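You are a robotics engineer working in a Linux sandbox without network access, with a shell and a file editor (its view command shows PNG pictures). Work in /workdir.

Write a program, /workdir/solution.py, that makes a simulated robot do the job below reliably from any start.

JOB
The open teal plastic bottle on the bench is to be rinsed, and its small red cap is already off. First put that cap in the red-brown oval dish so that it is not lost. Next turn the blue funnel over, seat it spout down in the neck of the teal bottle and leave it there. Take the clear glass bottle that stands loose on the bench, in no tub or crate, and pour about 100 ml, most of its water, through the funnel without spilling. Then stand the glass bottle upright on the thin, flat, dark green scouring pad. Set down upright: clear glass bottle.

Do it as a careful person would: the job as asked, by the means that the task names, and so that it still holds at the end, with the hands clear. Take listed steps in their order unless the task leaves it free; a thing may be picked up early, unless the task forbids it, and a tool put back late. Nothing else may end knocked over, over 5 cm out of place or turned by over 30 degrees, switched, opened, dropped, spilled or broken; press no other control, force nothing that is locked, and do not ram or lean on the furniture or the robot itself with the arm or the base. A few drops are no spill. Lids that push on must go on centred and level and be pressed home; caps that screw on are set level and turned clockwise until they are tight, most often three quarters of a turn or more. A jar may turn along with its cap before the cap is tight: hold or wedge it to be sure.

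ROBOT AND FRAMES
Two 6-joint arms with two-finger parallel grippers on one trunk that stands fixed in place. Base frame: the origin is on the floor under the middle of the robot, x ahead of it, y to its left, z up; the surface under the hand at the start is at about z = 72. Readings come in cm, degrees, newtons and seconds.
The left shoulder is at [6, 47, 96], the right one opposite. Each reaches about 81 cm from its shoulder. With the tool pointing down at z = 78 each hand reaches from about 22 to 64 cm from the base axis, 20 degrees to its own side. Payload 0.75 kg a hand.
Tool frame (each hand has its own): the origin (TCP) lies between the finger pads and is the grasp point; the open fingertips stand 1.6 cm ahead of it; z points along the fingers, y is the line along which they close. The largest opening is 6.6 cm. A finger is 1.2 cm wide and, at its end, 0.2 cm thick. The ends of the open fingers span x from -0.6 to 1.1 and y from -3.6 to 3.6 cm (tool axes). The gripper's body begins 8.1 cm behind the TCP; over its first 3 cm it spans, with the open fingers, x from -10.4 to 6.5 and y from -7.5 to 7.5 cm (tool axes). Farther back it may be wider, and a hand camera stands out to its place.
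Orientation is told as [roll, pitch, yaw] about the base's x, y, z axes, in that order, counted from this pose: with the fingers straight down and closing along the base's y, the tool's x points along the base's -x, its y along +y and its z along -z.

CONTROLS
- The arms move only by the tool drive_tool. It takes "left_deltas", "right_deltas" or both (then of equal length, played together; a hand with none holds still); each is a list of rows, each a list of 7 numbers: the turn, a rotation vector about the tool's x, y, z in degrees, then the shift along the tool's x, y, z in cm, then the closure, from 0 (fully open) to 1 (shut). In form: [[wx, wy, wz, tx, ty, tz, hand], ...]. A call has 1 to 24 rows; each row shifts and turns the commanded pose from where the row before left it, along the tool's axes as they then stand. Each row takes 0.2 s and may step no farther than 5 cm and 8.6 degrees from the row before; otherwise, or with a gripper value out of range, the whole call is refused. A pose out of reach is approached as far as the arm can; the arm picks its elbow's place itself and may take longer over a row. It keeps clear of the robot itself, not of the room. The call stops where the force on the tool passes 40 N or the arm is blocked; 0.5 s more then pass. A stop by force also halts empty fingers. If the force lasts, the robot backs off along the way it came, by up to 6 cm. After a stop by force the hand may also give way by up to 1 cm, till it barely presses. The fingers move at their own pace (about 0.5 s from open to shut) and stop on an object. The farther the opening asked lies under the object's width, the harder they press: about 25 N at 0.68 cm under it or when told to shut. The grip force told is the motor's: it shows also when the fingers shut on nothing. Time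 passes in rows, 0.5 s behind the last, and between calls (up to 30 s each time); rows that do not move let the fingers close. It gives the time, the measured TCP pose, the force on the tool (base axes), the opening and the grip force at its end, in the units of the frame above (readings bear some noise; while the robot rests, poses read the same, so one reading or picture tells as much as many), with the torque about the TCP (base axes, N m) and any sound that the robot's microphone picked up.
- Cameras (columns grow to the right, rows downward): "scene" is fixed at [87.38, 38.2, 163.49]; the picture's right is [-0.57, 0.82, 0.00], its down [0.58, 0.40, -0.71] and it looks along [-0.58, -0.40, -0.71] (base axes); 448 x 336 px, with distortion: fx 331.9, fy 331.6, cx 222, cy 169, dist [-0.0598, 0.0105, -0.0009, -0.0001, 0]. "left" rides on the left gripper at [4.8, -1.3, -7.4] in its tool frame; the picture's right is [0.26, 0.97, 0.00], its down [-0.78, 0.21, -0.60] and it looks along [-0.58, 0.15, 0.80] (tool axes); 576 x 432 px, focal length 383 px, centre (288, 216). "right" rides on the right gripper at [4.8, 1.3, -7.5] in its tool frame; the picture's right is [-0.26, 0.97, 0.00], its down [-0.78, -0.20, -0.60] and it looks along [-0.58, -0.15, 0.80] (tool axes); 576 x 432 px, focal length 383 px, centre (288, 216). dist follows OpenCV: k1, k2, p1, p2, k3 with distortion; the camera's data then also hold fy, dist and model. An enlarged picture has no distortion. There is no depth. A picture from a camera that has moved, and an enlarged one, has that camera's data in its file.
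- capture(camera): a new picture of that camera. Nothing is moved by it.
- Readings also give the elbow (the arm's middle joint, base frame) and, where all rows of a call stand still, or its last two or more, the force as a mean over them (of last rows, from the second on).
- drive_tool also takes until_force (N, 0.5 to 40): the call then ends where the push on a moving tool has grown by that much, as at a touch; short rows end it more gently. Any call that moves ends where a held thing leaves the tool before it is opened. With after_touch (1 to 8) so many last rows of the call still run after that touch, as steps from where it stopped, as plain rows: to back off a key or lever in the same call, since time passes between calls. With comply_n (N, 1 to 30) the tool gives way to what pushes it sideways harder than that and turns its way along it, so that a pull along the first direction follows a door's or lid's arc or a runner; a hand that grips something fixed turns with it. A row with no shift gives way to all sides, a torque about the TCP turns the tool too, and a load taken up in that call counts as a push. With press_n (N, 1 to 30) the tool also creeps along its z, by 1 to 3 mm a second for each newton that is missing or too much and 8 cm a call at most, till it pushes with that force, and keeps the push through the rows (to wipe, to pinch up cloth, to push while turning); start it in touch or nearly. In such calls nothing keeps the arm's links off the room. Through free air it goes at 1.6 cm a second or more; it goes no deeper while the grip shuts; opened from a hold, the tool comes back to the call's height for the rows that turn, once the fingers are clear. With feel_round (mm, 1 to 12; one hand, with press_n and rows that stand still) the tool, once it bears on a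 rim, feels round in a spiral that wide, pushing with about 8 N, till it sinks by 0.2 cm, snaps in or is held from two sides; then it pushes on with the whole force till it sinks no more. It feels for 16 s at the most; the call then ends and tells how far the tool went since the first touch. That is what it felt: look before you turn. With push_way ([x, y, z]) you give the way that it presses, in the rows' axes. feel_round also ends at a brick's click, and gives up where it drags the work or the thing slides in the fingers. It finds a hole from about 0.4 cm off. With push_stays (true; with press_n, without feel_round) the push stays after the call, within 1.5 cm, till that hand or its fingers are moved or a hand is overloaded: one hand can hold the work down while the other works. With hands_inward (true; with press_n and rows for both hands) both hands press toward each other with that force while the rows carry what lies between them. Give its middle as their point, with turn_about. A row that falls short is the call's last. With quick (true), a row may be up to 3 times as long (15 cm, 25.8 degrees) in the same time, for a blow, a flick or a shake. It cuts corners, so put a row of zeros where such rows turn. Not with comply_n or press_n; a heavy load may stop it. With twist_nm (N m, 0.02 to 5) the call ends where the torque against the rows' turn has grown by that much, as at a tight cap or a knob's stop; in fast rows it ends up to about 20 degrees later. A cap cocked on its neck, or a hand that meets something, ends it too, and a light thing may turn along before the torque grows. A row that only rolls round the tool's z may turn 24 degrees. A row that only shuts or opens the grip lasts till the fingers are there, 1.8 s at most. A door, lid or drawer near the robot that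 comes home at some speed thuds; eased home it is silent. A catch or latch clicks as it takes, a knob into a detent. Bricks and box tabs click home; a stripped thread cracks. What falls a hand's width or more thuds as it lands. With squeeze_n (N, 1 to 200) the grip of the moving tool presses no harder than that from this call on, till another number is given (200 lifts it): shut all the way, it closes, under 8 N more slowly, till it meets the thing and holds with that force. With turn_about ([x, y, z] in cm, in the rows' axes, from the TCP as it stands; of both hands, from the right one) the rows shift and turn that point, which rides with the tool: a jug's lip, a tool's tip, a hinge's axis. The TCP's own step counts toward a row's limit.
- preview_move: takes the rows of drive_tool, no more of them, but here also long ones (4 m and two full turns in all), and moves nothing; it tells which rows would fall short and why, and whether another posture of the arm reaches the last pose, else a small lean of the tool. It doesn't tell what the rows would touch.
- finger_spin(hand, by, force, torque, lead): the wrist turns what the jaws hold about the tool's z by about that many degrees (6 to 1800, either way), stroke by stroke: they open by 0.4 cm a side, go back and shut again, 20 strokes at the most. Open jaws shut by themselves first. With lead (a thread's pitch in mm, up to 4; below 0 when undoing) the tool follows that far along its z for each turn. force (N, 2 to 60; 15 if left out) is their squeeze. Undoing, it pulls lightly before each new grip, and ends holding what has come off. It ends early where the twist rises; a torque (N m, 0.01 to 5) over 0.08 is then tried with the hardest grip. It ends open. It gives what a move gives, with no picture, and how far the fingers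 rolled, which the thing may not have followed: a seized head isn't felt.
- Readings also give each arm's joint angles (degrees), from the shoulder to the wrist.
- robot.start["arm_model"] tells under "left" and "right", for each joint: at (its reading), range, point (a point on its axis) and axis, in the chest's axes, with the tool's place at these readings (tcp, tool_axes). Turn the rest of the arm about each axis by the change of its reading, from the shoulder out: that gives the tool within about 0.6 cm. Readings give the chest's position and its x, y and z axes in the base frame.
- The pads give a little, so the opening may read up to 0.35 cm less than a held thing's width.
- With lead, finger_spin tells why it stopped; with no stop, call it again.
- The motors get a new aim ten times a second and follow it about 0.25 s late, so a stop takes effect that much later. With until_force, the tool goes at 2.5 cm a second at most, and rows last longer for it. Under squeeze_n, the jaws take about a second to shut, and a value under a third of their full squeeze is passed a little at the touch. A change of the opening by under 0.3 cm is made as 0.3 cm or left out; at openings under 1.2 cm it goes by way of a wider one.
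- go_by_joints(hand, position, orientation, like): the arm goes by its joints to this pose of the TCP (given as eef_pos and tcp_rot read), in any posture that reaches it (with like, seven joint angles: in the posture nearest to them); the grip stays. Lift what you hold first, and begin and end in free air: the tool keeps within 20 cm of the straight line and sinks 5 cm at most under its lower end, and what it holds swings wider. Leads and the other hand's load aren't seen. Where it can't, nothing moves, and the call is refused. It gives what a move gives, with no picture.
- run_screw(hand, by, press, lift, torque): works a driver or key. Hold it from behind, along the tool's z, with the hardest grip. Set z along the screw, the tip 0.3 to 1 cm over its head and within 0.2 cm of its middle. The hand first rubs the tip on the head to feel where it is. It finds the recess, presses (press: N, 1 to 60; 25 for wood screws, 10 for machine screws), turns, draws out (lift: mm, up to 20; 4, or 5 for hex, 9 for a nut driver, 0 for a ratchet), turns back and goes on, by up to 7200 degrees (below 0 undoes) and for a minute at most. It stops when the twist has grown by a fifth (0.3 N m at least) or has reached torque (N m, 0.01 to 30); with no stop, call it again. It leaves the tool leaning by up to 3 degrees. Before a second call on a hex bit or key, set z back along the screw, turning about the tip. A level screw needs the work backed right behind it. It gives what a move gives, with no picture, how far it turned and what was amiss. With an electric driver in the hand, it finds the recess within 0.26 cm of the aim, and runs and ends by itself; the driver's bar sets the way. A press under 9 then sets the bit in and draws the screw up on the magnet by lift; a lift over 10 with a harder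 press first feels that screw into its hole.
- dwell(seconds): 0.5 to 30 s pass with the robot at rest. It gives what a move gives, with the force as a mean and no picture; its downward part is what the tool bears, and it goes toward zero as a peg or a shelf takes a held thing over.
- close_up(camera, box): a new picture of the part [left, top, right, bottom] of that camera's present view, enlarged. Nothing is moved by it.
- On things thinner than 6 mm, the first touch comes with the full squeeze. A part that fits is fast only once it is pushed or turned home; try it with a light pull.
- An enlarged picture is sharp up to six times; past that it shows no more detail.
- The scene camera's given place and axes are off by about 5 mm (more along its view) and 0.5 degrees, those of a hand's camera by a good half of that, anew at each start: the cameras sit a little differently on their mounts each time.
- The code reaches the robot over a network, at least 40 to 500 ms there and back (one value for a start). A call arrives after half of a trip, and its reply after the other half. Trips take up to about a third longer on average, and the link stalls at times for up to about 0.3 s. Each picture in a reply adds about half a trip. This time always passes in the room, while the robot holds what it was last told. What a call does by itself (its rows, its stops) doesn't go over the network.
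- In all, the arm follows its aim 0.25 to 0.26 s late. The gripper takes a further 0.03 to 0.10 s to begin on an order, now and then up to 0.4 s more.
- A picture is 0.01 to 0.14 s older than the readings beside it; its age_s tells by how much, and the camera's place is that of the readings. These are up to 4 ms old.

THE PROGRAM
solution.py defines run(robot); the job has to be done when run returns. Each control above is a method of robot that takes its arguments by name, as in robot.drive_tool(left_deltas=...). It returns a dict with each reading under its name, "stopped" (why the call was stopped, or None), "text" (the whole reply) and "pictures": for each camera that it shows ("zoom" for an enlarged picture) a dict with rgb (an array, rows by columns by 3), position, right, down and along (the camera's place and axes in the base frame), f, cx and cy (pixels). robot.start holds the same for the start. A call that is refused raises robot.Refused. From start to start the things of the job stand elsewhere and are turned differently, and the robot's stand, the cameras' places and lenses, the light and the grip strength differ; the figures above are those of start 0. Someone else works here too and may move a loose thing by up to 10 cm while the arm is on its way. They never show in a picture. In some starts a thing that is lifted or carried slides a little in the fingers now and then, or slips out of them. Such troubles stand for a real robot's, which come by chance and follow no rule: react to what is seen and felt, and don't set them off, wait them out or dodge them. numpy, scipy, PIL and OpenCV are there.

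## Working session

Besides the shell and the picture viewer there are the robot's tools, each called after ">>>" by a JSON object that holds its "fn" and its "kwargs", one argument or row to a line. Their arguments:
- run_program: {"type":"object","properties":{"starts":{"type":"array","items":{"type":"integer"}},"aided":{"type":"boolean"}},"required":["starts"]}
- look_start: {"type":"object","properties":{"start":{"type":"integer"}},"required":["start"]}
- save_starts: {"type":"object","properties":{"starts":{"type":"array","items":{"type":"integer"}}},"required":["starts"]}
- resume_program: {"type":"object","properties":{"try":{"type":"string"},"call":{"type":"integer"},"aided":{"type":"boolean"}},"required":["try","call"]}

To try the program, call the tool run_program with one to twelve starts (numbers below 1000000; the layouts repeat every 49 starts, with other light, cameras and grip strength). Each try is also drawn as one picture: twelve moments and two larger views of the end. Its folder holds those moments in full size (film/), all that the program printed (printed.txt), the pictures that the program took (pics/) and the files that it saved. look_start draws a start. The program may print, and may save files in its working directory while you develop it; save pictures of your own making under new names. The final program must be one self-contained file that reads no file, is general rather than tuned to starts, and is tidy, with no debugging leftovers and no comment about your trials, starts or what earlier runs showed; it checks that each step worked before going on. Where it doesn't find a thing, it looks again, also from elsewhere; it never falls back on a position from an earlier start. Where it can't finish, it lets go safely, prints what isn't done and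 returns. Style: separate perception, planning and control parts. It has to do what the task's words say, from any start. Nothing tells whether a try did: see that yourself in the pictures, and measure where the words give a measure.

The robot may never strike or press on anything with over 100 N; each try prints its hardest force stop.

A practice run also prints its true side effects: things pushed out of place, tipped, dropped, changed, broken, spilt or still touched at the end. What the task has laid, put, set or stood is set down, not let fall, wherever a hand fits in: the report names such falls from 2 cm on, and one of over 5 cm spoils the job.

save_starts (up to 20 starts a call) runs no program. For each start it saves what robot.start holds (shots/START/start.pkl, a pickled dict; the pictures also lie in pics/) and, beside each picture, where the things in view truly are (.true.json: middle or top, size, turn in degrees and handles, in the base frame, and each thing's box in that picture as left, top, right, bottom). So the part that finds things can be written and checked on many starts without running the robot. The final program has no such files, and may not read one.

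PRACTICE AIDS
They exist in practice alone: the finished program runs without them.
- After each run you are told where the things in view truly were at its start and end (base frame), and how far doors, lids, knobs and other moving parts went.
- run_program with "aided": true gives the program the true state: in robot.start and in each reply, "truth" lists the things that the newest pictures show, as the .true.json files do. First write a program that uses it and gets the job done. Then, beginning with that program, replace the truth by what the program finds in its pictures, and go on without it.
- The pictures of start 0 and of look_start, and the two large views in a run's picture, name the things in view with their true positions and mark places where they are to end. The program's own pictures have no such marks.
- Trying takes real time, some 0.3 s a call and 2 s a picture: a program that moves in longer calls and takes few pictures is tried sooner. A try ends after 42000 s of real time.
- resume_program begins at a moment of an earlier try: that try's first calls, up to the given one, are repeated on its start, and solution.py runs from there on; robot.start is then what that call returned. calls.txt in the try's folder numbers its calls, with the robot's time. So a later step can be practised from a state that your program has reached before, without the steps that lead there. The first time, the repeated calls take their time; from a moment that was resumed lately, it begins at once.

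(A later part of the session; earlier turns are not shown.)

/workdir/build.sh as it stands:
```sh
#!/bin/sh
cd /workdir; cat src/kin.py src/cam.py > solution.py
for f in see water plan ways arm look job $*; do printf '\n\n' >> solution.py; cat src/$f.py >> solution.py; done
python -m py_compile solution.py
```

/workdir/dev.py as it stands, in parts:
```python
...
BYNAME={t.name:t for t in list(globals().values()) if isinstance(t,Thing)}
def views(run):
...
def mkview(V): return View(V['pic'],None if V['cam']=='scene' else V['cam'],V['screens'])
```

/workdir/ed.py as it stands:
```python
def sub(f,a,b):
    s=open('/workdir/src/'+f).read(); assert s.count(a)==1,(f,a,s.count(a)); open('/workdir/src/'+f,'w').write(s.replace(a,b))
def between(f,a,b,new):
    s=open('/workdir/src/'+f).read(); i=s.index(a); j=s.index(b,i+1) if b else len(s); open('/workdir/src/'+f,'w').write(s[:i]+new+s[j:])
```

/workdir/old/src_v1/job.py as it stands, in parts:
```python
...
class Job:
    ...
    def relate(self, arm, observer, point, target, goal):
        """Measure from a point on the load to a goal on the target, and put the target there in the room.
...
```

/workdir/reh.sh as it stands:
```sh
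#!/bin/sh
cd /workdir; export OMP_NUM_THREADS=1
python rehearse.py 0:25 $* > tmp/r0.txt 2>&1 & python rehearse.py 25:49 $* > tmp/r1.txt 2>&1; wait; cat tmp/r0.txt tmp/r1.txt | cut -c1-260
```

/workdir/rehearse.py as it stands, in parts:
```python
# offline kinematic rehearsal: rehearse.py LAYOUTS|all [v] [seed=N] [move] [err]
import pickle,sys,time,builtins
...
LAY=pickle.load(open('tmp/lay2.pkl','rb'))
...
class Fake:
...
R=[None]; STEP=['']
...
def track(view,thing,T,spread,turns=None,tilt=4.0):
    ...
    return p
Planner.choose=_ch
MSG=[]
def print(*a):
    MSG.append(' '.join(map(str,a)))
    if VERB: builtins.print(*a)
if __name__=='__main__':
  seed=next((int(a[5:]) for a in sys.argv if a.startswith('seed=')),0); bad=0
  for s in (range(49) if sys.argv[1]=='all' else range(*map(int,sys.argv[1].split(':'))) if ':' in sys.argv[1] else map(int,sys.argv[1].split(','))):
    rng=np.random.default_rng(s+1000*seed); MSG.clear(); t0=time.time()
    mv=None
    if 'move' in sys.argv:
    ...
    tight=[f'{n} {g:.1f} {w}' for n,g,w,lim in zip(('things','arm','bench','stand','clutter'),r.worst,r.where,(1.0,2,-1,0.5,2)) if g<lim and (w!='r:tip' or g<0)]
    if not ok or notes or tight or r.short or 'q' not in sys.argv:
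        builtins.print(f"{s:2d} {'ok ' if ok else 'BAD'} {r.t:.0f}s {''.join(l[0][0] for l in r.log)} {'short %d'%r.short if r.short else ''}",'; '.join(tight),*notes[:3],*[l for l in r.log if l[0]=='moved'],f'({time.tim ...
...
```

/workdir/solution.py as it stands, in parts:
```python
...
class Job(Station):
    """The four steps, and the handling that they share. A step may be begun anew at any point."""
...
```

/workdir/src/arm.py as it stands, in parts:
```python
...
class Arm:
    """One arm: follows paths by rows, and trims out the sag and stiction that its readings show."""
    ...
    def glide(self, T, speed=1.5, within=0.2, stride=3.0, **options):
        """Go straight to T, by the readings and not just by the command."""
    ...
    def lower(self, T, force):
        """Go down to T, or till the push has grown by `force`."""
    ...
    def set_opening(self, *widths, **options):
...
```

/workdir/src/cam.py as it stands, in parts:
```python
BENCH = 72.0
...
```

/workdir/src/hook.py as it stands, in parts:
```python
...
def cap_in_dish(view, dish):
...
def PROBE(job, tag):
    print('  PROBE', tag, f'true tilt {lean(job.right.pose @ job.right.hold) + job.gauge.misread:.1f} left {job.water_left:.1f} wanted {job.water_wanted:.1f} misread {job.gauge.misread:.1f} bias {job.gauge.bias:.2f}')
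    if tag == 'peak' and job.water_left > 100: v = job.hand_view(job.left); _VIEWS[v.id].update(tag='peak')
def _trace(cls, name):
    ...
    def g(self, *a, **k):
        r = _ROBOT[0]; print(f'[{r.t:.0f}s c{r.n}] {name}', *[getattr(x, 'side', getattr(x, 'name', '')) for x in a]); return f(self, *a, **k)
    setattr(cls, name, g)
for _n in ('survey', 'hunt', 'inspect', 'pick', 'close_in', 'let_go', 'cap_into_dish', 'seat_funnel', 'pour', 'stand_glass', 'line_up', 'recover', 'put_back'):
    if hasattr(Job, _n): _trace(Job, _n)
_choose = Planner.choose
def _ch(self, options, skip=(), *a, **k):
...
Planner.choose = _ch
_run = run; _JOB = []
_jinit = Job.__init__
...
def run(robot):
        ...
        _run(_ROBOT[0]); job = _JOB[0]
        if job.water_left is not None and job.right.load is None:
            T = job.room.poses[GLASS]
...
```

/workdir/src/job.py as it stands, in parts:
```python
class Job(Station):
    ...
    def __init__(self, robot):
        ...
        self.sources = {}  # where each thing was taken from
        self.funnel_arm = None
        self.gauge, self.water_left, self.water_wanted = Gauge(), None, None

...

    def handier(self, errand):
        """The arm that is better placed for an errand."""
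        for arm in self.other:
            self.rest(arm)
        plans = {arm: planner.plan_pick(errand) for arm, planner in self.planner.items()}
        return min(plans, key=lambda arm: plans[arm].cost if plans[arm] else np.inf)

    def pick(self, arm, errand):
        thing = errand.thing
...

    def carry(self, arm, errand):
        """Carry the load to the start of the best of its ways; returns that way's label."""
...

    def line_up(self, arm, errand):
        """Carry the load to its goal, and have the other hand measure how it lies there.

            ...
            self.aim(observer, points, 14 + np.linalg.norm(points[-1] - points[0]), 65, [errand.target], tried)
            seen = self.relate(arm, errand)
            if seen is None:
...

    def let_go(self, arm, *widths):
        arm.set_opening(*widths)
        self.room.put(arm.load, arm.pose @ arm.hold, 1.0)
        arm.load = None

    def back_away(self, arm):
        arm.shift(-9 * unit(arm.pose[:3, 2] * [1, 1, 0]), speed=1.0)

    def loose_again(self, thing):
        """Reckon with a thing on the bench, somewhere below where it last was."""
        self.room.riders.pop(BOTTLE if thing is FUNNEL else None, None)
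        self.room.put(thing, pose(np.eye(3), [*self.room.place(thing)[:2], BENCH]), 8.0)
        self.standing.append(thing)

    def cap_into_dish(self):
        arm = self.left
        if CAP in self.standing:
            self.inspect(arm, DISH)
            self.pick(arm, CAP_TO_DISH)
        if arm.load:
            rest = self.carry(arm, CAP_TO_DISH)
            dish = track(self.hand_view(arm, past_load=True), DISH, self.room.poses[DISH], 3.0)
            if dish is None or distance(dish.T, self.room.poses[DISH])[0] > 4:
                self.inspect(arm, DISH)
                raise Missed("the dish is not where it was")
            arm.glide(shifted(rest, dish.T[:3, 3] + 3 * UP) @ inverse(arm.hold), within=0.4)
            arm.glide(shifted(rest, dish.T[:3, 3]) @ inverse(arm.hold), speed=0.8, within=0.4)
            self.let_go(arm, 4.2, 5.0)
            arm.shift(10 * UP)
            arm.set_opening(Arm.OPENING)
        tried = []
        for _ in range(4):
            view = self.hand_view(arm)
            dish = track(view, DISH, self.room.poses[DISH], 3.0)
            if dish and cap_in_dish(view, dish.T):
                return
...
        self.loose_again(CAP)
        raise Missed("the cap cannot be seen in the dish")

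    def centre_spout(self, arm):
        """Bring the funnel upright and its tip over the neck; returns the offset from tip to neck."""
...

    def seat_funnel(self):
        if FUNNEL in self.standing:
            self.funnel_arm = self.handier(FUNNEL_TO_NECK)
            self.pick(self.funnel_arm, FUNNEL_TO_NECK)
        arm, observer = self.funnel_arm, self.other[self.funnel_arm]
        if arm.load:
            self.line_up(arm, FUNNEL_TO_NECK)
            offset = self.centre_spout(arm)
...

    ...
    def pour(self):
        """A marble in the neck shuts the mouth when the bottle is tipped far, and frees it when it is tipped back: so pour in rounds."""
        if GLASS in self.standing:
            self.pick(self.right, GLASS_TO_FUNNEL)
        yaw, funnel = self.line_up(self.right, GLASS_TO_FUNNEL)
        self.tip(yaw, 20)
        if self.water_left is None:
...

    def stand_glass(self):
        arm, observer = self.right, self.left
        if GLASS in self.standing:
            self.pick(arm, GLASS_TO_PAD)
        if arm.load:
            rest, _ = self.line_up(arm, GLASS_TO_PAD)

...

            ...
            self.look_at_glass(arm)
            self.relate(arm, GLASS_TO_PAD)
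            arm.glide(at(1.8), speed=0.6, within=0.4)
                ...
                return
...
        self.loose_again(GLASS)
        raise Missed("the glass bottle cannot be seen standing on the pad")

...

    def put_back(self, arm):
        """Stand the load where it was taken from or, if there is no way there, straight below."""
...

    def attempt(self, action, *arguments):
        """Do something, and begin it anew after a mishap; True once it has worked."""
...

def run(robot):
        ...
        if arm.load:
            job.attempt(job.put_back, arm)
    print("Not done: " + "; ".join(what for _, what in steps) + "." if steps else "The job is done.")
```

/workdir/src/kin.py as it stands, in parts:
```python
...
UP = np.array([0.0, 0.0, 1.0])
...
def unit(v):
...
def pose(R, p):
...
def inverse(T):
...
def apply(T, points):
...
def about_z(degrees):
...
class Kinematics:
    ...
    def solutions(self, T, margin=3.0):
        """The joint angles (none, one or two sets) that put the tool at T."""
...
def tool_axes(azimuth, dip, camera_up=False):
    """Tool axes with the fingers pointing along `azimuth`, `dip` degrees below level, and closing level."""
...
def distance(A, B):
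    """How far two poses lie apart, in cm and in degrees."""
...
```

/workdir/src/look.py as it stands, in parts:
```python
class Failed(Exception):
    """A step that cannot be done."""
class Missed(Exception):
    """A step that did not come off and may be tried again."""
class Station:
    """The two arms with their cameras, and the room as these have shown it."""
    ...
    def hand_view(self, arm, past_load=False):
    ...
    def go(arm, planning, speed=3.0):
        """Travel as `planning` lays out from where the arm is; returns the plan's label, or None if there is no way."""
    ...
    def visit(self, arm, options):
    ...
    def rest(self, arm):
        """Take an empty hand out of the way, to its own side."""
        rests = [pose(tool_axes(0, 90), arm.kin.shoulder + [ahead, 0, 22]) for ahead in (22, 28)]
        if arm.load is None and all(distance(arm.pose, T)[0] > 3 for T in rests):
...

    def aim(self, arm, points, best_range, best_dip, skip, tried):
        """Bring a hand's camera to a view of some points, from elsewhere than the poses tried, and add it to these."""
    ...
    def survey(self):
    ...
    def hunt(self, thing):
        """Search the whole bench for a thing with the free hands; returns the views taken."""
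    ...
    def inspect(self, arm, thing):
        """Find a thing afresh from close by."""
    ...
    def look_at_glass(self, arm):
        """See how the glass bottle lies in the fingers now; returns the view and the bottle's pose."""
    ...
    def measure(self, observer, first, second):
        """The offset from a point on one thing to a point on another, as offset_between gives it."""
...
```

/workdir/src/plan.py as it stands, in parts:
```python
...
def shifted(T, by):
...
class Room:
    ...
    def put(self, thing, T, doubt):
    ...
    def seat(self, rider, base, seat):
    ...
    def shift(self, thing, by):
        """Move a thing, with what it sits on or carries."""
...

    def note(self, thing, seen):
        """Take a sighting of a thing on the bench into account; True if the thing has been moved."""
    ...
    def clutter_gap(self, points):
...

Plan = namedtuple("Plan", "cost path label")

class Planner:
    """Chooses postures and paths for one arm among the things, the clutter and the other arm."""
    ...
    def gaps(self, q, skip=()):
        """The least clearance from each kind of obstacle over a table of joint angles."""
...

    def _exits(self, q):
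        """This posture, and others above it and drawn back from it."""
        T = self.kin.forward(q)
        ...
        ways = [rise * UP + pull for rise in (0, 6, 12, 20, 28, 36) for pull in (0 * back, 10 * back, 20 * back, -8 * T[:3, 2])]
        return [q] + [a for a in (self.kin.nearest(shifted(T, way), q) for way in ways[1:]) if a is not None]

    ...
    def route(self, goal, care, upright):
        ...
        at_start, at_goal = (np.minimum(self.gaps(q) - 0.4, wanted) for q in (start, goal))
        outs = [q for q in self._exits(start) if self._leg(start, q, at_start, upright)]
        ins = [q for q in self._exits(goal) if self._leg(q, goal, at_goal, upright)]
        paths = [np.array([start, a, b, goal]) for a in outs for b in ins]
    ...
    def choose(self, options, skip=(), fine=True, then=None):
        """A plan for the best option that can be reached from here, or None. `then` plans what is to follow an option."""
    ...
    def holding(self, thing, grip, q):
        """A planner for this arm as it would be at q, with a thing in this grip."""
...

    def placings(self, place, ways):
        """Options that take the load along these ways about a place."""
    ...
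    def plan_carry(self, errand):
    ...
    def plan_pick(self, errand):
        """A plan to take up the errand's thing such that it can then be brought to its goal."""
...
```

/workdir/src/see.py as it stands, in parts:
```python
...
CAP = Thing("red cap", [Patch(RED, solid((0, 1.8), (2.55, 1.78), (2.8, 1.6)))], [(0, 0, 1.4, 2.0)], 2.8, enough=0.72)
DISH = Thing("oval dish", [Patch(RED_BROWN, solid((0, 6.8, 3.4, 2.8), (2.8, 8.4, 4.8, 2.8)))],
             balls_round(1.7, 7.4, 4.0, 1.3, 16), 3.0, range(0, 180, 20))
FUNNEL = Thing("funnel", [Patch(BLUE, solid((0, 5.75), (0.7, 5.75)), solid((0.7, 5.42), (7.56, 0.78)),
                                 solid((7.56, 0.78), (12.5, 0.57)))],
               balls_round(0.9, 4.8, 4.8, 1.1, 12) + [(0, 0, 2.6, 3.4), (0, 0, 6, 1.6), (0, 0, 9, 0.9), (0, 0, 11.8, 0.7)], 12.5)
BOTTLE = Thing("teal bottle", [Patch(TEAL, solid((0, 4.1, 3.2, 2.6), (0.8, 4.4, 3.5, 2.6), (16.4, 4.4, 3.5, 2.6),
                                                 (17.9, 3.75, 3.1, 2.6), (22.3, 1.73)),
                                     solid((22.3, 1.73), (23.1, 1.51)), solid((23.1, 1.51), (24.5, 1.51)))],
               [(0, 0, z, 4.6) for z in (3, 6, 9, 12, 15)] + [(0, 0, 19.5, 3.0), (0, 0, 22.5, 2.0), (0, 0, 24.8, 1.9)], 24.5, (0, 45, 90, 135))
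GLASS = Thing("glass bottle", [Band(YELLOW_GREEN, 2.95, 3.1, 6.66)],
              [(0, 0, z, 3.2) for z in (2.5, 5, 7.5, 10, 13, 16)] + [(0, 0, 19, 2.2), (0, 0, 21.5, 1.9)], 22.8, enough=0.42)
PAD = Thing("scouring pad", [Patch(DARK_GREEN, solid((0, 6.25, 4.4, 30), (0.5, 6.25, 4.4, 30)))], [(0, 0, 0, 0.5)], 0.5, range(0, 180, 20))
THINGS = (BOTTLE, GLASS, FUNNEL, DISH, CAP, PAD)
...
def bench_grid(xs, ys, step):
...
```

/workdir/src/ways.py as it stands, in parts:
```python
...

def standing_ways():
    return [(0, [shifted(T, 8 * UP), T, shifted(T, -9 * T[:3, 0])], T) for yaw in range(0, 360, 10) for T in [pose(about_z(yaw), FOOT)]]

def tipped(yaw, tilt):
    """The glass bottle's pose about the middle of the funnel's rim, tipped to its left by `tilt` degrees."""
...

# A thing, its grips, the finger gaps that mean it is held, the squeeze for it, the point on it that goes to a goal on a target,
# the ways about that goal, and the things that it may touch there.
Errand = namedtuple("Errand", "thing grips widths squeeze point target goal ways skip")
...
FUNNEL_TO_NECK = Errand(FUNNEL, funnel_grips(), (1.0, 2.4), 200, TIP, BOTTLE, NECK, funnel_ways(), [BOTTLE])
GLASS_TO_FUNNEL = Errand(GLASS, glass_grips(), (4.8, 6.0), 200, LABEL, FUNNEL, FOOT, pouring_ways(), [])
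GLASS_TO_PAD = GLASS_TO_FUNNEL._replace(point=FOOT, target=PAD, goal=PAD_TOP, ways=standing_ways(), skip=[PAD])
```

```bash
cd /workdir && python - <<'E'
from ed import *
sub('plan.py','''    def note(self, thing, seen):''','''    def free_spots(self, thing):
        """Places between the two arms where a thing could stand well clear of all else, the best first."""
        spots, balls = bench_grid((28, 60), (-24, 25), 4.0).reshape(-1, 3), self.balls([thing])
        clear = np.minimum((cdist(spots[:, :2], balls[:, :2]) - balls[:, 3]).min(1), self.clutter_gap(spots) - 5)
        merit = np.minimum(clear, 14) - np.linalg.norm(spots - [44, 0, BENCH], axis=1) / 5
        return [spots[k] for k in np.argsort(-merit)[:20] if clear[k] > 8]

    def note(self, thing, seen):''')
sub('plan.py','''    def placings(self''','''    def finding(self, thing, place):
        """A planner for this arm as it would be with both hands empty and at rest, and a thing standing at a place."""
        arms, room = [copy(self.arm), copy(self.other)], copy(self.room)
        for arm in arms:
            arm.q, arm.load, arm.gap = arm.kin.solutions(rest_poses(arm)[0])[0], None, arm.OPENING
        room.poses = {**room.poses, thing: pose(np.eye(3), place)}
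        return Planner(*arms, room)

    def placings(self''')
sub('plan.py','''Plan = namedtuple''','''def rest_poses(arm):
    return [pose(tool_axes(0, 90), arm.kin.shoulder + [ahead, 0, 22]) for ahead in (22, 28)]


Plan = namedtuple''')
between('look.py','        rests = [pose(','    def aim(','''        if arm.load is None and all(distance(arm.pose, T)[0] > 3 for T in rest_poses(arm)):
            self.visit(arm, [(0, [T], T) for T in rest_poses(arm)])

''')
sub('ways.py','''# A thing, its grips, the finger gaps that mean it is held, the squeeze for it, the point on it that goes to a goal on a target,
# the ways about that goal, and the things that it may touch there.
Errand = namedtuple("Errand", "thing grips widths squeeze point target goal ways skip")
CAP_TO_DISH = Errand(CAP, cap_grips(), (3.0, 3.9), 12, FOOT, DISH, FOOT, setting_ways(0.9), [DISH])
FUNNEL_TO_NECK = Errand(FUNNEL, funnel_grips(), (1.0, 2.4), 200, TIP, BOTTLE, NECK, funnel_ways(), [BOTTLE])
GLASS_TO_FUNNEL = Errand(GLASS, glass_grips(), (4.8, 6.0), 200, LABEL, FUNNEL, FOOT, pouring_ways(), [])
GLASS_TO_PAD = GLASS_TO_FUNNEL._replace(point=FOOT, target=PAD, goal=PAD_TOP, ways=standing_ways(), skip=[PAD])
''','''# A thing, the hands that may take it, its grips, the finger gaps that mean it is held and the squeeze for it;
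# the point on it that goes to a goal on a target, the ways about that goal, and the things that it may touch there.
Errand = namedtuple("Errand", "thing sides grips widths squeeze point target goal ways skip")
CAP_TO_DISH = Errand(CAP, ("left", "right"), cap_grips(), (3.0, 3.9), 12, FOOT, DISH, FOOT, setting_ways(0.9), [DISH])
FUNNEL_TO_NECK = Errand(FUNNEL, ("left", "right"), funnel_grips(), (1.0, 2.4), 200, TIP, BOTTLE, NECK, funnel_ways(), [BOTTLE])
GLASS_TO_FUNNEL = Errand(GLASS, ("right",), glass_grips(), (4.8, 6.0), 200, LABEL, FUNNEL, FOOT, pouring_ways(), [])
GLASS_TO_PAD = Errand(GLASS, ("right", "left"), glass_grips(), (4.8, 6.0), 200, FOOT, PAD, PAD_TOP, standing_ways(), [PAD])
''')
between('job.py','    def handier(','    def pick(','')
between('job.py','    def carry(','    def line_up(','''    def fetch(self, errand):
        """Get a thing into a hand that can bring it to its goal; returns that arm."""
        takers = [getattr(self, side) for side in errand.sides]
        for _ in range(4):
            for arm in self.other:
                self.rest(arm)
            holder = next((arm for arm in self.other if arm.load), None)
            if holder in takers and self.planner[holder].plan_carry(errand):
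                return holder
            plans = {arm: None if holder else self.planner[arm].plan_pick(errand) for arm in takers}
            costs = {arm: plans[arm].cost + 3 * rank for rank, arm in enumerate(takers) if plans[arm]}
            if costs:
                self.pick(min(costs, key=costs.get), errand)
            else:
                self.hand_over(errand, holder, takers)
        raise Failed(f"the {errand.thing.name} cannot be brought to the {errand.target.name}")

    def hand_over(self, errand, holder, takers):
        """Stand a thing that no hand can bring to its goal from where it is on a free spot from where one can."""
        for place, giver in product(self.room.free_spots(errand.thing), [holder] if holder else self.other):
            move = errand._replace(goal=apply(inverse(self.room.poses[errand.target]), place), ways=setting_ways(0), skip=[])
            plan = self.planner[giver].plan_carry(move) if holder else self.planner[giver].plan_pick(move)
            if plan and any(self.planner[arm].finding(errand.thing, place).plan_pick(errand) for arm in takers):
                if not holder:
                    self.pick(giver, move)
                return self.set_down(giver, place)
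        if not holder:
            self.hunt(errand.thing)
        raise Missed(f"there is no way to bring the {errand.thing.name} to the {errand.target.name}")

    def carry(self, arm, errand):
        """Carry the load to the start of the best of its ways; returns that way's label."""
        self.rest(self.other[arm])
        label = self.go(arm, lambda: self.planner[arm].plan_carry(errand), speed=2.0)
        if label is None:
            raise Missed(f"the way to the {errand.target.name} is blocked")
        if arm.load is GLASS:
            self.look_at_glass(arm)
        return label

''')
between('job.py','    def put_back(','    def attempt(','')
between('job.py','    def let_go(','    def centre_spout(','''    def let_go(self, arm, *widths):
        arm.set_opening(*widths)
        self.room.put(arm.load, arm.pose @ arm.hold, 1.0)
        self.put_by[arm.load] = arm
        arm.load = None

    def back_away(self, arm):
        arm.shift(-9 * unit(arm.pose[:3, 2] * [1, 1, 0]), speed=1.0)

    def loose_again(self, thing, doubt=8.0):
        """Reckon with a thing on the bench, somewhere below where it last was."""
        self.room.riders.pop(BOTTLE if thing is FUNNEL else None, None)
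        self.room.put(thing, pose(np.eye(3), [*self.room.place(thing)[:2], BENCH]), doubt)
        self.standing.append(thing)
        del self.put_by[thing]

    def set_down(self, arm, place):
        """Stand the load at a place on the bench or, if there is no way there, straight below."""
        thing, planner = arm.load, self.planner[arm]
        self.rest(self.other[arm])
        rest = self.go(arm, lambda: planner.choose(planner.placings(place, setting_ways(0))), speed=2.0)
        if thing is GLASS:
            self.look_at_glass(arm)
        T = arm.pose @ arm.hold if rest is None else shifted(rest, place)
        arm.lower(shifted(T, (BENCH - 3 - T[2, 3]) * UP) @ inverse(arm.hold), 8)
        self.let_go(arm, *np.linspace(arm.gap + 0.4, Arm.OPENING, 4))
        self.loose_again(thing, 2.0)
        arm.shift(-9 * arm.pose[:3, 2], speed=1.0)

    def cap_into_dish(self):
        if CAP not in self.put_by:
            if CAP in self.standing:
                self.inspect(self.left, DISH)
            arm = self.fetch(CAP_TO_DISH)
            rest = self.carry(arm, CAP_TO_DISH)
            dish = track(self.hand_view(arm, past_load=True), DISH, self.room.poses[DISH], 3.0)
            if dish is None or distance(dish.T, self.room.poses[DISH])[0] > 4:
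                self.inspect(arm, DISH)
                raise Missed("the dish is not where it was")
            arm.glide(shifted(rest, dish.T[:3, 3] + 3 * UP) @ inverse(arm.hold), within=0.4)
            arm.glide(shifted(rest, dish.T[:3, 3]) @ inverse(arm.hold), speed=0.8, within=0.4)
            self.let_go(arm, 4.2, 5.0)
            arm.shift(10 * UP)
            arm.set_opening(Arm.OPENING)
        arm, tried = self.put_by[CAP], []
        for _ in range(4):
            view = self.hand_view(arm)
            dish = track(view, DISH, self.room.poses[DISH], 3.0)
            if dish and cap_in_dish(view, dish.T):
                return
            self.aim(arm, [self.room.place(DISH)], 24, 100, [DISH], tried)
        self.loose_again(CAP)
        raise Missed("the cap cannot be seen in the dish")

''')
sub('job.py','''        if FUNNEL in self.standing:
            self.funnel_arm = self.handier(FUNNEL_TO_NECK)
            self.pick(self.funnel_arm, FUNNEL_TO_NECK)
        arm, observer = self.funnel_arm, self.other[self.funnel_arm]
        if arm.load:
''','''        if FUNNEL not in self.put_by:
            arm = self.fetch(FUNNEL_TO_NECK)
''')
sub('job.py','''        self.rest(arm)
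        tried = []
        for _ in range(3):
            found = self.measure(observer, (FUNNEL''','''        self.rest(self.put_by[FUNNEL])
        observer, tried = self.other[self.put_by[FUNNEL]], []
        for _ in range(3):
            found = self.measure(observer, (FUNNEL''')
sub('job.py','''        self.funnel_arm = None
''','''        self.put_by = {}  # which arm has left a thing at its goal
''')
sub('job.py','''        if GLASS in self.standing:
            self.pick(self.right, GLASS_TO_FUNNEL)
        yaw, funnel = self.line_up(self.right, GLASS_TO_FUNNEL)
''','''        yaw, funnel = self.line_up(self.fetch(GLASS_TO_FUNNEL), GLASS_TO_FUNNEL)
''')
sub('job.py','''        arm, observer = self.right, self.left
        if GLASS in self.standing:
            self.pick(arm, GLASS_TO_PAD)
        if arm.load:
''','''        if GLASS not in self.put_by:
            arm = self.fetch(GLASS_TO_PAD)
''')
sub('job.py','''        tried = []
        for _ in range(3):
            found = self.measure(observer, (GLASS, self.room.poses[GLASS], FOOT), (PAD, self.room.poses[PAD], PAD_TOP))
            if found and np.hypot(*found[0][:2]) < 2.5:
                self.rest(observer)
                self.rest(arm)
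                return
''','''        arm, tried = self.put_by[GLASS], []
        for observer in (self.other[arm], arm, self.other[arm], arm):
            if tried:
                self.rest(self.other[observer])
                self.aim(observer, [self.room.place(PAD), self.room.place(PAD) + 6 * UP], 30, 75, [GLASS, PAD], tried)
            tried.append(observer.pose)
            found = self.measure(observer, (GLASS, self.room.poses[GLASS], FOOT), (PAD, self.room.poses[PAD], PAD_TOP))
            if found and np.hypot(*found[0][:2]) < 2.5:
                self.rest(self.other[arm])
                self.rest(arm)
                return
''')
sub('job.py','''            self.aim(observer, [self.room.place(PAD), self.room.place(PAD) + 6 * UP], 30, 75, [GLASS, PAD], tried)
        self.loose_again''','''        self.loose_again''')
sub('job.py','job.attempt(job.put_back, arm)','job.attempt(job.set_down, arm, job.sources[arm.load])')
for f in ('rehearse.py','src/hook.py'):
    s=open(f).read().replace("'put_back'","'set_down','hand_over'"); open(f,'w').write(s)
E
time ./reh.sh q
```

```text
 6 ok  347s llr  clutter 1.6 l:rest (13)
 9 ok  337s llr  clutter 2.0 l:rest (11)
13 ok  316s llr  clutter 2.0 l:rest (11)
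16 ok  304s llr  clutter 1.5 l:rest (10)
17 ok  322s llr  clutter 1.5 l:rest (10)
bad 0
26 ok  327s llr  clutter 1.7 l:rest (10)
29 BAD 302s llr   Trying again: there is no way to bring the glass bottle to the scouring pad. Trying again: there is no way to bring the glass bottle to the scouring pad. Trying again: there is no way to bring the glass bottle to the scouring pad. (53)
37 ok  326s llr  clutter 1.6 l:rest (10)
bad 1
real	4m55.509s
user	9m25.977s
sys	0m4.166s
```

```bash
cd /workdir && export OMP_NUM_THREADS=1; cat > tmp/d.py <<'E'
import sys; sys.argv=['x','29']
exec(open('rehearse.py').read().replace("__name__=='__main__'","False"))
r=R[0]=Fake(LAY[29],np.random.default_rng(0),None); job=Job(r); job.survey()
for t in THINGS: job.room.poses[t]=r.world[t]
job.room.seat(FUNNEL,BOTTLE,SEAT); job.rest(job.right)
p=job.planner[job.left].holding(GLASS,GLASS_TO_PAD.grips[0][1],job.left.q); p.arm.gap=5.3
for cost,keys,label in p.placings(apply(job.room.poses[PAD],PAD_TOP),GLASS_TO_PAD.ways):
    sol=[p.kin.solutions(T) for T in keys]
    if all(sol): builtins.print(round(np.degrees(np.arctan2(label[1,0],label[0,0]))),[s[0].round() for s in sol][1],[p.gaps(s[0],[PAD])[[0,4]] for s in sol])
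builtins.print(np.array(job.room.free_spots(GLASS))[:,:2].tolist())
E
python tmp/d.py; python rehearse.py 16 v | grep -A1 "rest left" | grep plan
```

```text
[[28.0, -4.0], [48.0, 16.0], [32.0, 0.0], [28.0, -8.0], [52.0, 16.0], [28.0, 0.0], [32.0, -16.0], [28.0, -12.0], [48.0, 20.0], [32.0, -12.0], [32.0, -4.0], [36.0, -20.0], [52.0, 20.0], [56.0, 12.0], [48.0, 12.0], [28.0, -16.0], [32.0, -8.0], [32.0, -20.0], [52.0, 12.0], [48.0, 24.0]]
  plan left 1.5 [  0. -11.  78.   0. 112.   0.] [42.9 46.  44.5 37.3  9.6]
  plan left 0.9 [  0. -11.  78.   0. 112.   0.] [42.9 46.  44.5 37.3  9.6]
  plan left 4.9 [  0. -11.  78.   0. 112.   0.] [39.5 46.  44.5 37.3  9.6]
  plan right 0.7 [ 15. -12. 124.   5.  53. -17.] [11.8 46.  22.2 20.9 22.5]
  plan right 3.6 [ 56.  18.  70. -68.  68.  80.] [ 9.  44.3 36.2 35.6 26.1]
  plan left 0.6 [  0. -11.  78.   0. 112.   0.] [39.7 44.7 44.5 37.3  9.6]
  plan right 6.7 [  36.   49.   73. -112.   26.  123.] [ 7.7 46.   7.8 24.7  8.7]
  plan left 1.3 [  0. -11.  78.   0. 112.   0.] [39.7 46.  44.5 37.3  9.6]
```

```bash
cd /workdir && python - <<'E'
from ed import *
sub('plan.py','''    def _exits(self, q):
        """This posture, and others above it and drawn back from it."""''','''    def _exits(self, q, waist):
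        """This posture, others above it and drawn back from it, and one swung round to this angle of the waist."""''')
sub('plan.py','return [q] + [a for a in','return [q, np.r_[waist, q[1:]]] + [a for a in')
sub('plan.py','self._exits(start) if','self._exits(start, goal[0]) if')
sub('plan.py','self._exits(goal) if','self._exits(goal, start[0]) if')
between('ways.py','def standing_ways','def tipped','''def standing_ways(lengthwise):
    """In the middle of the pad or, where the hand has no room there, towards one of its ends."""
    return [(5 * abs(end), [shifted(T, 8 * UP), T, shifted(T, -9 * T[:3, 0])], T)
            for yaw, end in product(range(0, 360, 10), (0, 1, -1)) for T in [pose(about_z(yaw), 2.4 * end * lengthwise)]]


''')
sub('ways.py','standing_ways(), [PAD])','None, [PAD])')
sub('job.py','''            arm = self.fetch(GLASS_TO_PAD)
            rest, _ = self.line_up(arm, GLASS_TO_PAD)
''','''            errand = GLASS_TO_PAD._replace(ways=standing_ways(self.room.poses[PAD][:3, 0]))
            arm = self.fetch(errand)
            rest, _ = self.line_up(arm, errand)
''')
sub('job.py','self.relate(arm, GLASS_TO_PAD)','self.relate(arm, errand)')
sub('job.py','if found and np.hypot(*found[0][:2]) < 2.5:','if found and np.all(np.abs(found[0] @ found[2].T[:3, :2]) < (3.8, 2.2)):')
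E
export OMP_NUM_THREADS=1; python rehearse.py 29 v | grep -A30 stand_glass | cut -c1-120 | grep -v rest; python rehearse.py 16,17,6
```

```text
[282s c149] stand_glass
  plan left 0.7 [  0. -11.  78.   0. 112.   0.] [41.5 46.  44.5 37.3 13.2]
  plan right 23.8 [ 26.  55.  62. -91. -41.  73.] [ 0.8 46.   7.8 25.1  8.3]
[285s c150] line_up right 
  plan right 23.8 [ 26.  55.  62. -91. -41.  73.] [ 0.8 46.   7.8 25.1  8.3]
  plan left 0.9 [ 37.  33.  67.  11.  57. -27.] [ 4.8 11.5 20.7 30.6 18.3]
[307s c158] back_away right
  plan left 1.0 [  0. -11.  78.   0. 112.   0.] [41.5 46.  44.5 37.3 13.2]
  plan right 4.4 [  0. -11.  78.   0. 112.   0.] [36.6 46.  44.5 37.3 20.8]
The job is done.
29 ok  324s llr  things -0.3 r:back_away (10)
bad 0
16 ok  303s llr   (10)
17 ok  322s llr   (10)
 6 ok  329s llr   (12)
bad 0
```

```bash
cd /workdir && python - <<'E'
s=open('rehearse.py').read()
s=s.replace("Planner.choose=_ch","""Planner.choose=_ch
COSTS=[]
def _log(name):
    f=getattr(Planner,name)
    def g(self,e):
        p=f(self,e)
        if not DEPTH[0]: COSTS.append((name[5]+self.arm.side[0]+e.target.name[:2],p.cost if p else 99))
        return p
    setattr(Planner,name,g)
_log('plan_pick'); _log('plan_carry')""")
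s=s.replace("MSG.clear();","MSG.clear(); COSTS.clear();")
s=s.replace("    if not ok or notes","    if 'costs' in sys.argv: builtins.print(s,*[f'{k} {v:.0f}' for k,v in dict(COSTS).items()])\n    if not ok or notes")
open('rehearse.py','w').write(s)
E
./reh.sh q costs
```

```text
0 plov 12 prov 99 clov 4 plte 4 prte 99 clte 1 prfu 7 crfu 4 crsc 6
1 plov 7 prov 99 clov 4 plte 4 prte 99 clte 1 prfu 6 crfu 4 crsc 6
2 plov 6 prov 99 clov 4 plte 4 prte 99 clte 1 prfu 7 crfu 4 crsc 6
3 plov 6 prov 99 clov 4 plte 3 prte 99 clte 1 prfu 6 crfu 4 crsc 6
4 plov 7 prov 99 clov 4 plte 3 prte 99 clte 1 prfu 7 crfu 4 crsc 6
5 plov 6 prov 99 clov 4 plte 4 prte 99 clte 2 prfu 6 crfu 5 crsc 8
6 plov 6 prov 11 clov 4 plte 3 prte 99 clte 1 prfu 7 crfu 4 crsc 7
7 plov 6 prov 99 clov 4 plte 4 prte 99 clte 1 prfu 6 crfu 4 crsc 6
8 plov 6 prov 99 clov 4 plte 4 prte 99 clte 1 prfu 12 crfu 9 crsc 8
9 plov 9 prov 11 clov 4 plte 3 prte 9 clte 1 prfu 6 crfu 4 crsc 6
10 plov 6 prov 99 clov 4 plte 99 prte 6 crte 2 prfu 5 crfu 3 crsc 19
11 plov 6 prov 99 clov 4 plte 4 prte 99 clte 1 prfu 7 crfu 4 crsc 6
12 plov 6 prov 99 clov 4 plte 9 prte 99 clte 6 prfu 6 crfu 4 crsc 6
13 plov 13 prov 99 clov 4 plte 3 prte 99 clte 1 prfu 6 crfu 4 crsc 6
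14 plov 6 prov 99 clov 4 plte 4 prte 99 clte 1 prfu 7 crfu 4 crsc 6
15 plov 7 prov 16 clov 4 plte 4 prte 99 clte 1 prfu 7 crfu 4 crsc 6
16 plov 6 prov 99 clov 4 plte 3 prte 99 clte 1 prfu 6 crfu 4 crsc 7
17 plov 8 prov 14 clov 4 plte 3 prte 99 clte 1 prfu 6 crfu 4 crsc 6
18 plov 6 prov 99 clov 4 plte 4 prte 99 clte 1 prfu 9 crfu 4 crsc 17
19 plov 6 prov 99 clov 4 plte 4 prte 99 clte 1 prfu 7 crfu 4 crsc 7
20 plov 7 prov 99 clov 4 plte 4 prte 11 clte 1 prfu 7 crfu 4 crsc 6
21 plov 7 prov 99 clov 4 plte 4 prte 9 clte 1 prfu 6 crfu 4 crsc 6
22 plov 6 prov 99 clov 4 plte 3 prte 99 clte 1 prfu 6 crfu 4 crsc 7
23 plov 6 prov 99 clov 4 plte 3 prte 99 clte 1 prfu 6 crfu 4 crsc 6
24 plov 7 prov 16 clov 4 plte 4 prte 99 clte 1 prfu 10 crfu 5 crsc 7
bad 0
25 plov 8 prov 25 clov 4 plte 3 prte 99 clte 1 prfu 7 crfu 5 crsc 7
26 plov 6 prov 99 clov 4 plte 3 prte 99 clte 1 prfu 7 crfu 5 crsc 6
27 plov 7 prov 99 clov 4 plte 4 prte 99 clte 1 prfu 7 crfu 4 crsc 6
28 plov 7 prov 99 clov 4 plte 4 prte 99 clte 1 prfu 6 crfu 4 crsc 6
29 plov 7 prov 99 clov 4 plte 3 prte 99 clte 1 prfu 5 crfu 3 crsc 24
29 ok  324s llr  things -0.3 r:back_away (11)
30 plov 6 prov 99 clov 4 plte 3 prte 99 clte 1 prfu 7 crfu 4 crsc 7
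31 plov 6 prov 99 clov 4 plte 4 prte 99 clte 2 prfu 7 crfu 4 crsc 7
32 plov 8 prov 99 clov 5 plte 4 prte 99 clte 1 prfu 10 crfu 5 crsc 9
33 plov 6 prov 99 clov 4 plte 4 prte 99 clte 1 prfu 6 crfu 4 crsc 6
34 plov 6 prov 99 clov 4 plte 4 prte 99 clte 1 prfu 5 crfu 3 crsc 13
35 plov 6 prov 99 clov 4 plte 4 prte 99 clte 1 prfu 7 crfu 4 crsc 6
36 plov 6 prov 99 clov 4 plte 4 prte 99 clte 1 prfu 5 crfu 3 crsc 9
37 plov 6 prov 9 clov 4 plte 4 prte 99 clte 1 prfu 7 crfu 5 crsc 7
38 plov 6 prov 11 clov 4 plte 4 prte 99 clte 1 prfu 9 crfu 4 crsc 6
39 plov 9 prov 99 clov 4 plte 3 prte 6 clte 1 prfu 7 crfu 4 crsc 7
40 plov 6 prov 99 clov 4 plte 99 prte 9 crte 1 prfu 6 crfu 5 crsc 14
41 plov 8 prov 99 clov 4 plte 5 prte 99 clte 1 prfu 6 crfu 4 crsc 6
42 plov 6 prov 99 clov 4 plte 4 prte 99 clte 1 prfu 5 crfu 3 crsc 7
43 plov 7 prov 99 clov 5 plte 4 prte 7 clte 1 prfu 6 crfu 4 crsc 6
44 plov 7 prov 99 clov 4 plte 5 prte 99 clte 1 prfu 6 crfu 3 crsc 6
45 plov 7 prov 99 clov 4 plte 3 prte 99 clte 1 prfu 6 crfu 4 crsc 6
46 plov 8 prov 99 clov 4 plte 4 prte 99 clte 1 prfu 6 crfu 4 crsc 6
47 plov 7 prov 99 clov 4 plte 4 prte 99 clte 1 prfu 6 crfu 4 crsc 7
48 plov 6 prov 99 clov 4 plte 4 prte 99 clte 1 prfu 6 crfu 4 crsc 7
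bad 0
```

```bash
cd /workdir
cat > t_wide.py <<'E'
from dev import *
import time
rng=np.random.default_rng(0); res={}
for d in sorted(glob.glob('runs/02[6789]_*')):
    try: Vs=views(d[5:])
    except Exception: continue
    done=set()
    for V in Vs:
        if V['cam']=='scene': continue
        for f,n,T,s,E in V['seen']:
            if f=='track' and T is not None and n in ('red cap','funnel','glass bottle') and V['gap']>6 and n not in done and T[2,3]<76:
                done.add(n); v=mkview(V); errs=[]
                for k in range(6):
                    off=unit(rng.normal(size=3)*[1,1,0.4])*rng.uniform(2,5.5)
                    r=track(v,BYNAME[n],pose(np.eye(3) if n!='x' else 0,T[:3,3]+off),5.0)
                    errs.append(9 if r is None else distance(r.T,T)[0])
                res.setdefault(n,[]).extend(errs)
                if max(errs)>1.2: print(d[5:],n,np.round(errs,1))
for n,e in res.items(): print(n,len(e),np.percentile(e,[50,90,100]))
E
time python t_wide.py
```

```text
red cap 66 [0.04 0.07 0.16]
funnel 48 [0.12 0.3  0.53]
glass bottle 90 [0.01 0.02 0.06]
real	0m16.787s
user	0m16.774s
sys	0m0.131s
```

```bash
cd /workdir && python - <<'E'
from ed import *
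between('hook.py','_choose = Planner.choose','_run = run','''_choose = Planner.choose; _DEPTH = [0]
def _ch(self, options, skip=(), *a, **k):
    t = _tm.process_time(); _DEPTH[0] += 1; p = _choose(self, options, skip, *a, **k); _DEPTH[0] -= 1
    if not _DEPTH[0]: print('  plan', self.arm.side, *(p and (f'{p.cost:.1f}', np.round(p.path[-1]), np.round(self.gaps(p.path[-1], skip), 1)) or [None]), f'{_tm.process_time() - t:.1f}s')
    return p
Planner.choose = _ch
_st = Station.still_there
def _still(self, thing, seen):
    r = _st(self, thing, seen); print('  still there', r); return r
Station.still_there = _still
''')
sub('hook.py',"getattr(x, 'side', getattr(x, 'name', ''))","getattr(x, 'side', getattr(getattr(x, 'thing', x), 'name', ''))")
sub('hook.py',"    if tag == 'peak' and job.water_left > 100: v = job.hand_view(job.left); _VIEWS[v.id].update(tag='peak')","    if tag == 'peak' and job.water_left > 100: v = job.hand_view(job.left); _VIEWS[v.id].update(tag='peak')")
sub('hook.py',"and job.right.load is None:","and job.right.load is None and job.left.load is None:")
E
./build.sh hook
```

```text
(no output)
```

>>> {"fn": "run_program", "kwargs": {
  "starts": [108,116,127,138,107,110,111,112],
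  "aided": true
}}

```text
start 108: the program ran to its end; ended at 363 s after 210 calls; force stops 0; side effects: none; picture: runs/031_start108/film.png
truly, at the start (base frame, cm): 
truly, at the end (base frame, cm): 
About 98 ml are poured.
STOP 197 stopped in row 4 (right hand): the force on the tool changed by as much as was asked; the commanded pose now lies on the row's line, as far along as the tool got
The job is done.

start 116: the program ran to its end; ended at 100 s after 58 calls; force stops 0; side effects: seat crate is still touched; picture: runs/031_start116/film.png
truly, at the start (base frame, cm): lid middle [27.0, 10.0, 73.4], turned -90.0 degrees; soap dish middle [28.3, 23.6, 73.5], turned 76.0 degrees; funnel middle [46.9, 21.4, 78.2], turned 112.0 degrees; thick bleach bottle middle [41.5, -8.7, 85.1], turned -96.0 degrees; dirty bottle middle [34.4, -30.6, 83.4], turned -93.0 degrees; scouring pad middle [56.1, -8.6, 72.3], its own corners [[52.5, -1.5, 72.3], [50.7, -13.8, 72.3], [59.4, -15.7, 72.5], [61.1, -3.3, 72.3]], 100% lying open; clean bottle middle [52.5, -56.6, 84.2], turned 9.0 degrees; clean bottle middle [54.6, -49.7, 84.2], turned 128.0 degrees
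truly, at the end (base frame, cm): lid middle [28.7, 23.6, 73.8], turned -75.0 degrees; soap dish middle [28.3, 23.6, 73.5], turned 76.0 degrees; funnel middle [46.9, 21.4, 78.2], turned 112.0 degrees; thick bleach bottle middle [41.5, -8.7, 85.1], turned -96.0 degrees; dirty bottle middle [34.4, -30.6, 83.4], turned -93.0 degrees; scouring pad middle [56.1, -8.6, 72.3], its own corners [[52.5, -1.5, 72.3], [50.7, -13.8, 72.3], [59.4, -15.7, 72.5], [61.1, -3.3, 72.3]], 100% lying open; label scrap middle [56.5, 36.5, 72.0], its own corners [[55.6, 36.9, 72.0], [56.4, 35.4, 72.0], [57.5, 36.0, 72.0], [56.6, 37.5, 72.0]], 100% lying open; label scrap middle [58.8, 34.0, 72.0], its own corners [[58.9, 36.0, 72.0], [56.9, 33.7, 72.0], [58.8, 32.1, 72.0], [60.7, 34.4, 72.0]], 100% lying open; seat crate middle [45.0, 71.4, 89.5], turned -111.0 degrees; seat pad middle [45.0, 71.3, 107.3], its own corners [[39.0, 92.8, 107.3], [27.1, 60.0, 107.5], [50.4, 50.6, 107.3], [62.3, 83.4, 107.4]], 100% lying open; clean bottle middle [54.6, -49.7, 84.2], turned 128.0 degrees; clean bottle middle [52.5, -56.6, 84.2], turned 9.0 degrees; clean bottle middle [59.2, -58.5, 84.2], turned 32.0 degrees; clean bottle middle [61.4, -51.8, 84.2], turned 156.0 degrees
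Trying again: row 1 steps farther than a row can; nothing moved.
Trying again: row 1 steps farther than a row can; nothing moved.
Trying again: row 1 steps farther than a row can; nothing moved.
Trying again: row 1 steps farther than a row can; nothing moved.
Trying again: row 1 steps farther than a row can; nothing moved.
Trying again: row 1 steps farther than a row can; nothing moved.
Not done: seat the funnel in the teal bottle; pour 100 ml through the funnel; stand the glass bottle on the pad.

start 127: the program ran to its end; ended at 232 s after 137 calls; force stops 0; side effects: none; picture: runs/031_start127/film.png
truly, at the start (base frame, cm): lid middle [32.0, 15.0, 73.4], turned -90.0 degrees; soap dish middle [24.3, 38.8, 73.5], turned -81.0 degrees; funnel middle [57.6, 22.7, 78.2], turned 26.0 degrees; thick bleach bottle middle [50.0, -5.8, 85.1], turned -113.0 degrees; dirty bottle middle [44.2, -26.5, 83.4], turned 173.0 degrees; scouring pad middle [61.1, -3.6, 72.3], its own corners [[57.5, 3.5, 72.3], [55.7, -8.8, 72.3], [64.4, -10.7, 72.5], [66.1, 1.7, 72.3]], 100% lying open; clean bottle middle [57.5, -51.6, 84.2], turned 9.0 degrees; clean bottle middle [59.6, -44.7, 84.2], turned 128.0 degrees
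truly, at the end (base frame, cm): lid middle [24.2, 39.4, 73.8], turned -70.0 degrees; soap dish middle [24.3, 38.8, 73.5], turned -81.0 degrees; funnel middle [49.2, -6.4, 99.0], turned -142.0 degrees; thick bleach bottle middle [50.0, -5.8, 85.1], turned -113.0 degrees; dirty bottle middle [44.2, -26.5, 83.4], turned 173.0 degrees; scouring pad middle [61.1, -3.6, 72.3], its own corners [[57.5, 3.5, 72.3], [55.7, -8.8, 72.3], [64.4, -10.7, 72.5], [66.1, 1.7, 72.3]], 100% lying open; label scrap middle [63.8, 39.0, 72.0], its own corners [[63.9, 41.0, 72.0], [61.9, 38.7, 72.0], [63.8, 37.1, 72.0], [65.7, 39.4, 72.0]], 100% lying open; label scrap middle [70.5, 34.5, 72.0], its own corners [[68.8, 34.2, 72.0], [71.6, 33.2, 72.0], [72.1, 34.7, 72.0], [69.3, 35.7, 72.0]], 100% lying open; seat pad middle [51.0, 75.3, 107.3], its own corners [[43.9, 96.4, 107.3], [33.7, 63.0, 107.5], [57.4, 54.9, 107.3], [67.6, 88.3, 107.4]], 100% lying open
Trying again: row 1 steps farther than a row can; nothing moved.
Trying again: row 1 steps farther than a row can; nothing moved.
Trying again: row 1 steps farther than a row can; nothing moved.
Trying again: row 1 steps farther than a row can; nothing moved.
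Trying again: row 1 steps farther than a row can; nothing moved.
Trying again: row 1 steps farther than a row can; nothing moved.
Not done: seat the funnel in the teal bottle; pour 100 ml through the funnel; stand the glass bottle on the pad.

start 138: the program ran to its end; ended at 587 s after 313 calls; force stops 0; side effects: none; picture: runs/031_start138/film.png
truly, at the start (base frame, cm): 
truly, at the end (base frame, cm): 
STOP 74 stopped in row 6 (left hand): the force on the tool changed by as much as was asked; the commanded pose now lies on the row's line, as far along as the tool got
Trying again: there is no way to take the funnel to the teal bottle.
STOP 106 stopped in row 6 (left hand): the force on the tool changed by as much as was asked; the commanded pose now lies on the row's line, as far along as the tool got
Trying again: there is no way to take the funnel to the teal bottle.
STOP 142 stopped in row 7 (left hand): the force on the tool changed by as much as was asked; the commanded pose now lies on the row's line, as far along as the tool got
About 100 ml are poured.
The job is done.

start 107: the program crashed; ended at 355 s after 220 calls; force stops 0; side effects: spilled 110 ml or g; something was spilt; picture: runs/031_start107/film.png
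truly, at the start (base frame, cm): 
truly, at the end (base frame, cm): 
About 96 ml are poured.
STOP 192 stopped in row 5 (right hand): the force on the tool changed by as much as was asked; the commanded pose now lies on the row's line, as far along as the tool got
Trying again: row 1 steps farther than a row can; nothing moved.
Trying again: row 1 steps farther than a row can; nothing moved.
Trying again: row 1 steps farther than a row can; nothing moved.
Trying again: row 1 steps farther than a row can; nothing moved.
Trying again: row 1 steps farther than a row can; nothing moved.
Trying again: row 1 steps farther than a row can; nothing moved.
Not done: stand the glass bottle on the pad.
Traceback (most recent call last):
  File "solution.py", line 1619, in run
    if job.aim(a, [apply(T, 2 * UP)], 18, 60, [], []):
       ~~~~~~~^^^^^^^^^^^^^^^^^^^^^^^^^^^^^^^^^^^^^^^
  File "solution.py", line 1124, in aim
    reached = self.visit(arm, [o for o in options if all(distance(o[2], T)[0] > 10 for T in tried)])
  File "solution.py", line 1114, in visit
    return self.go(arm, lambda: self.planner[arm].choose(options, fine=False)) is not None
           ~~~~~~~^^^^^^^^^^^^^^^^^^^^^^^^^^^^^^^^^^^^^^^^^^^^^^^^^^^^^^^^^^^^
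  File "solution.py", line 1108, in go
    arm.follow(plan.path, speed)
    ~~~~~~~~~~^^^^^^^^^^^^^^^^^^
  File "solution.py", line 1002, in follow
    self._drive([self.kin.forward(q) for q in joints], **options)
    ~~~~~~~~~~~^^^^^^^^^^^^^^^^^^^^^^^^^^^^^^^^^^^^^^^^^^^^^^^^^^
  File "solution.py", line 976, in _drive
    reply = self.robot.drive_tool(**{self.side + "_deltas": rows[k:k + 24]}, **options)
  File "solution.py", line 1550, in call
    rep = getattr(s.r, name)(**k); s.n += 1; s.t = rep.get('time', s.t)
Refused: row 1 steps farther than a row can; nothing moved

start 110: the program ran to its end; ended at 422 s after 212 calls; force stops 0; side effects: none; picture: runs/031_start110/film.png
truly, at the start (base frame, cm): 
truly, at the end (base frame, cm): 
The left arm stopped: out of reach.
About 101 ml are poured.
STOP 198 stopped in row 9 (right hand): the force on the tool changed by as much as was asked; the commanded pose now lies on the row's line, as far along as the tool got
The job is done.

start 111: the program ran to its end; ended at 134 s after 42 calls; force stops 0; side effects: none; picture: runs/031_start111/film.png
truly, at the start (base frame, cm): 
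truly, at the end (base frame, cm): lid middle [37.0, 0.0, 73.4], turned -90.0 degrees; soap dish middle [36.3, 11.8, 73.5], turned -86.0 degrees; funnel middle [55.0, 13.8, 78.2], turned -95.0 degrees; thick bleach bottle middle [34.7, -9.9, 85.1], turned -111.0 degrees; dirty bottle middle [56.4, -27.5, 83.4], turned 60.0 degrees; scouring pad middle [66.1, -18.6, 72.3], its own corners [[62.5, -11.5, 72.3], [60.7, -23.8, 72.3], [69.4, -25.7, 72.5], [71.1, -13.3, 72.3]], 100% lying open
Trying again: there is no way to bring the red cap to the oval dish.
Trying again: there is no way to bring the red cap to the oval dish.
Trying again: there is no way to bring the red cap to the oval dish.
Trying again: there is no way to bring the red cap to the oval dish.
Trying again: there is no way to bring the red cap to the oval dish.
Trying again: there is no way to bring the red cap to the oval dish.
Not done: put the cap in the dish; seat the funnel in the teal bottle; pour 100 ml through the funnel; stand the glass bottle on the pad.

start 112: the program ran to its end; ended at 379 s after 213 calls; force stops 0; side effects: none; picture: runs/031_start112/film.png
truly, at the start (base frame, cm): 
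truly, at the end (base frame, cm): 
About 104 ml are poured.
STOP 200 stopped in row 8 (right hand): the force on the tool changed by as much as was asked; the commanded pose now lies on the row's line, as far along as the tool got
The job is done.
```

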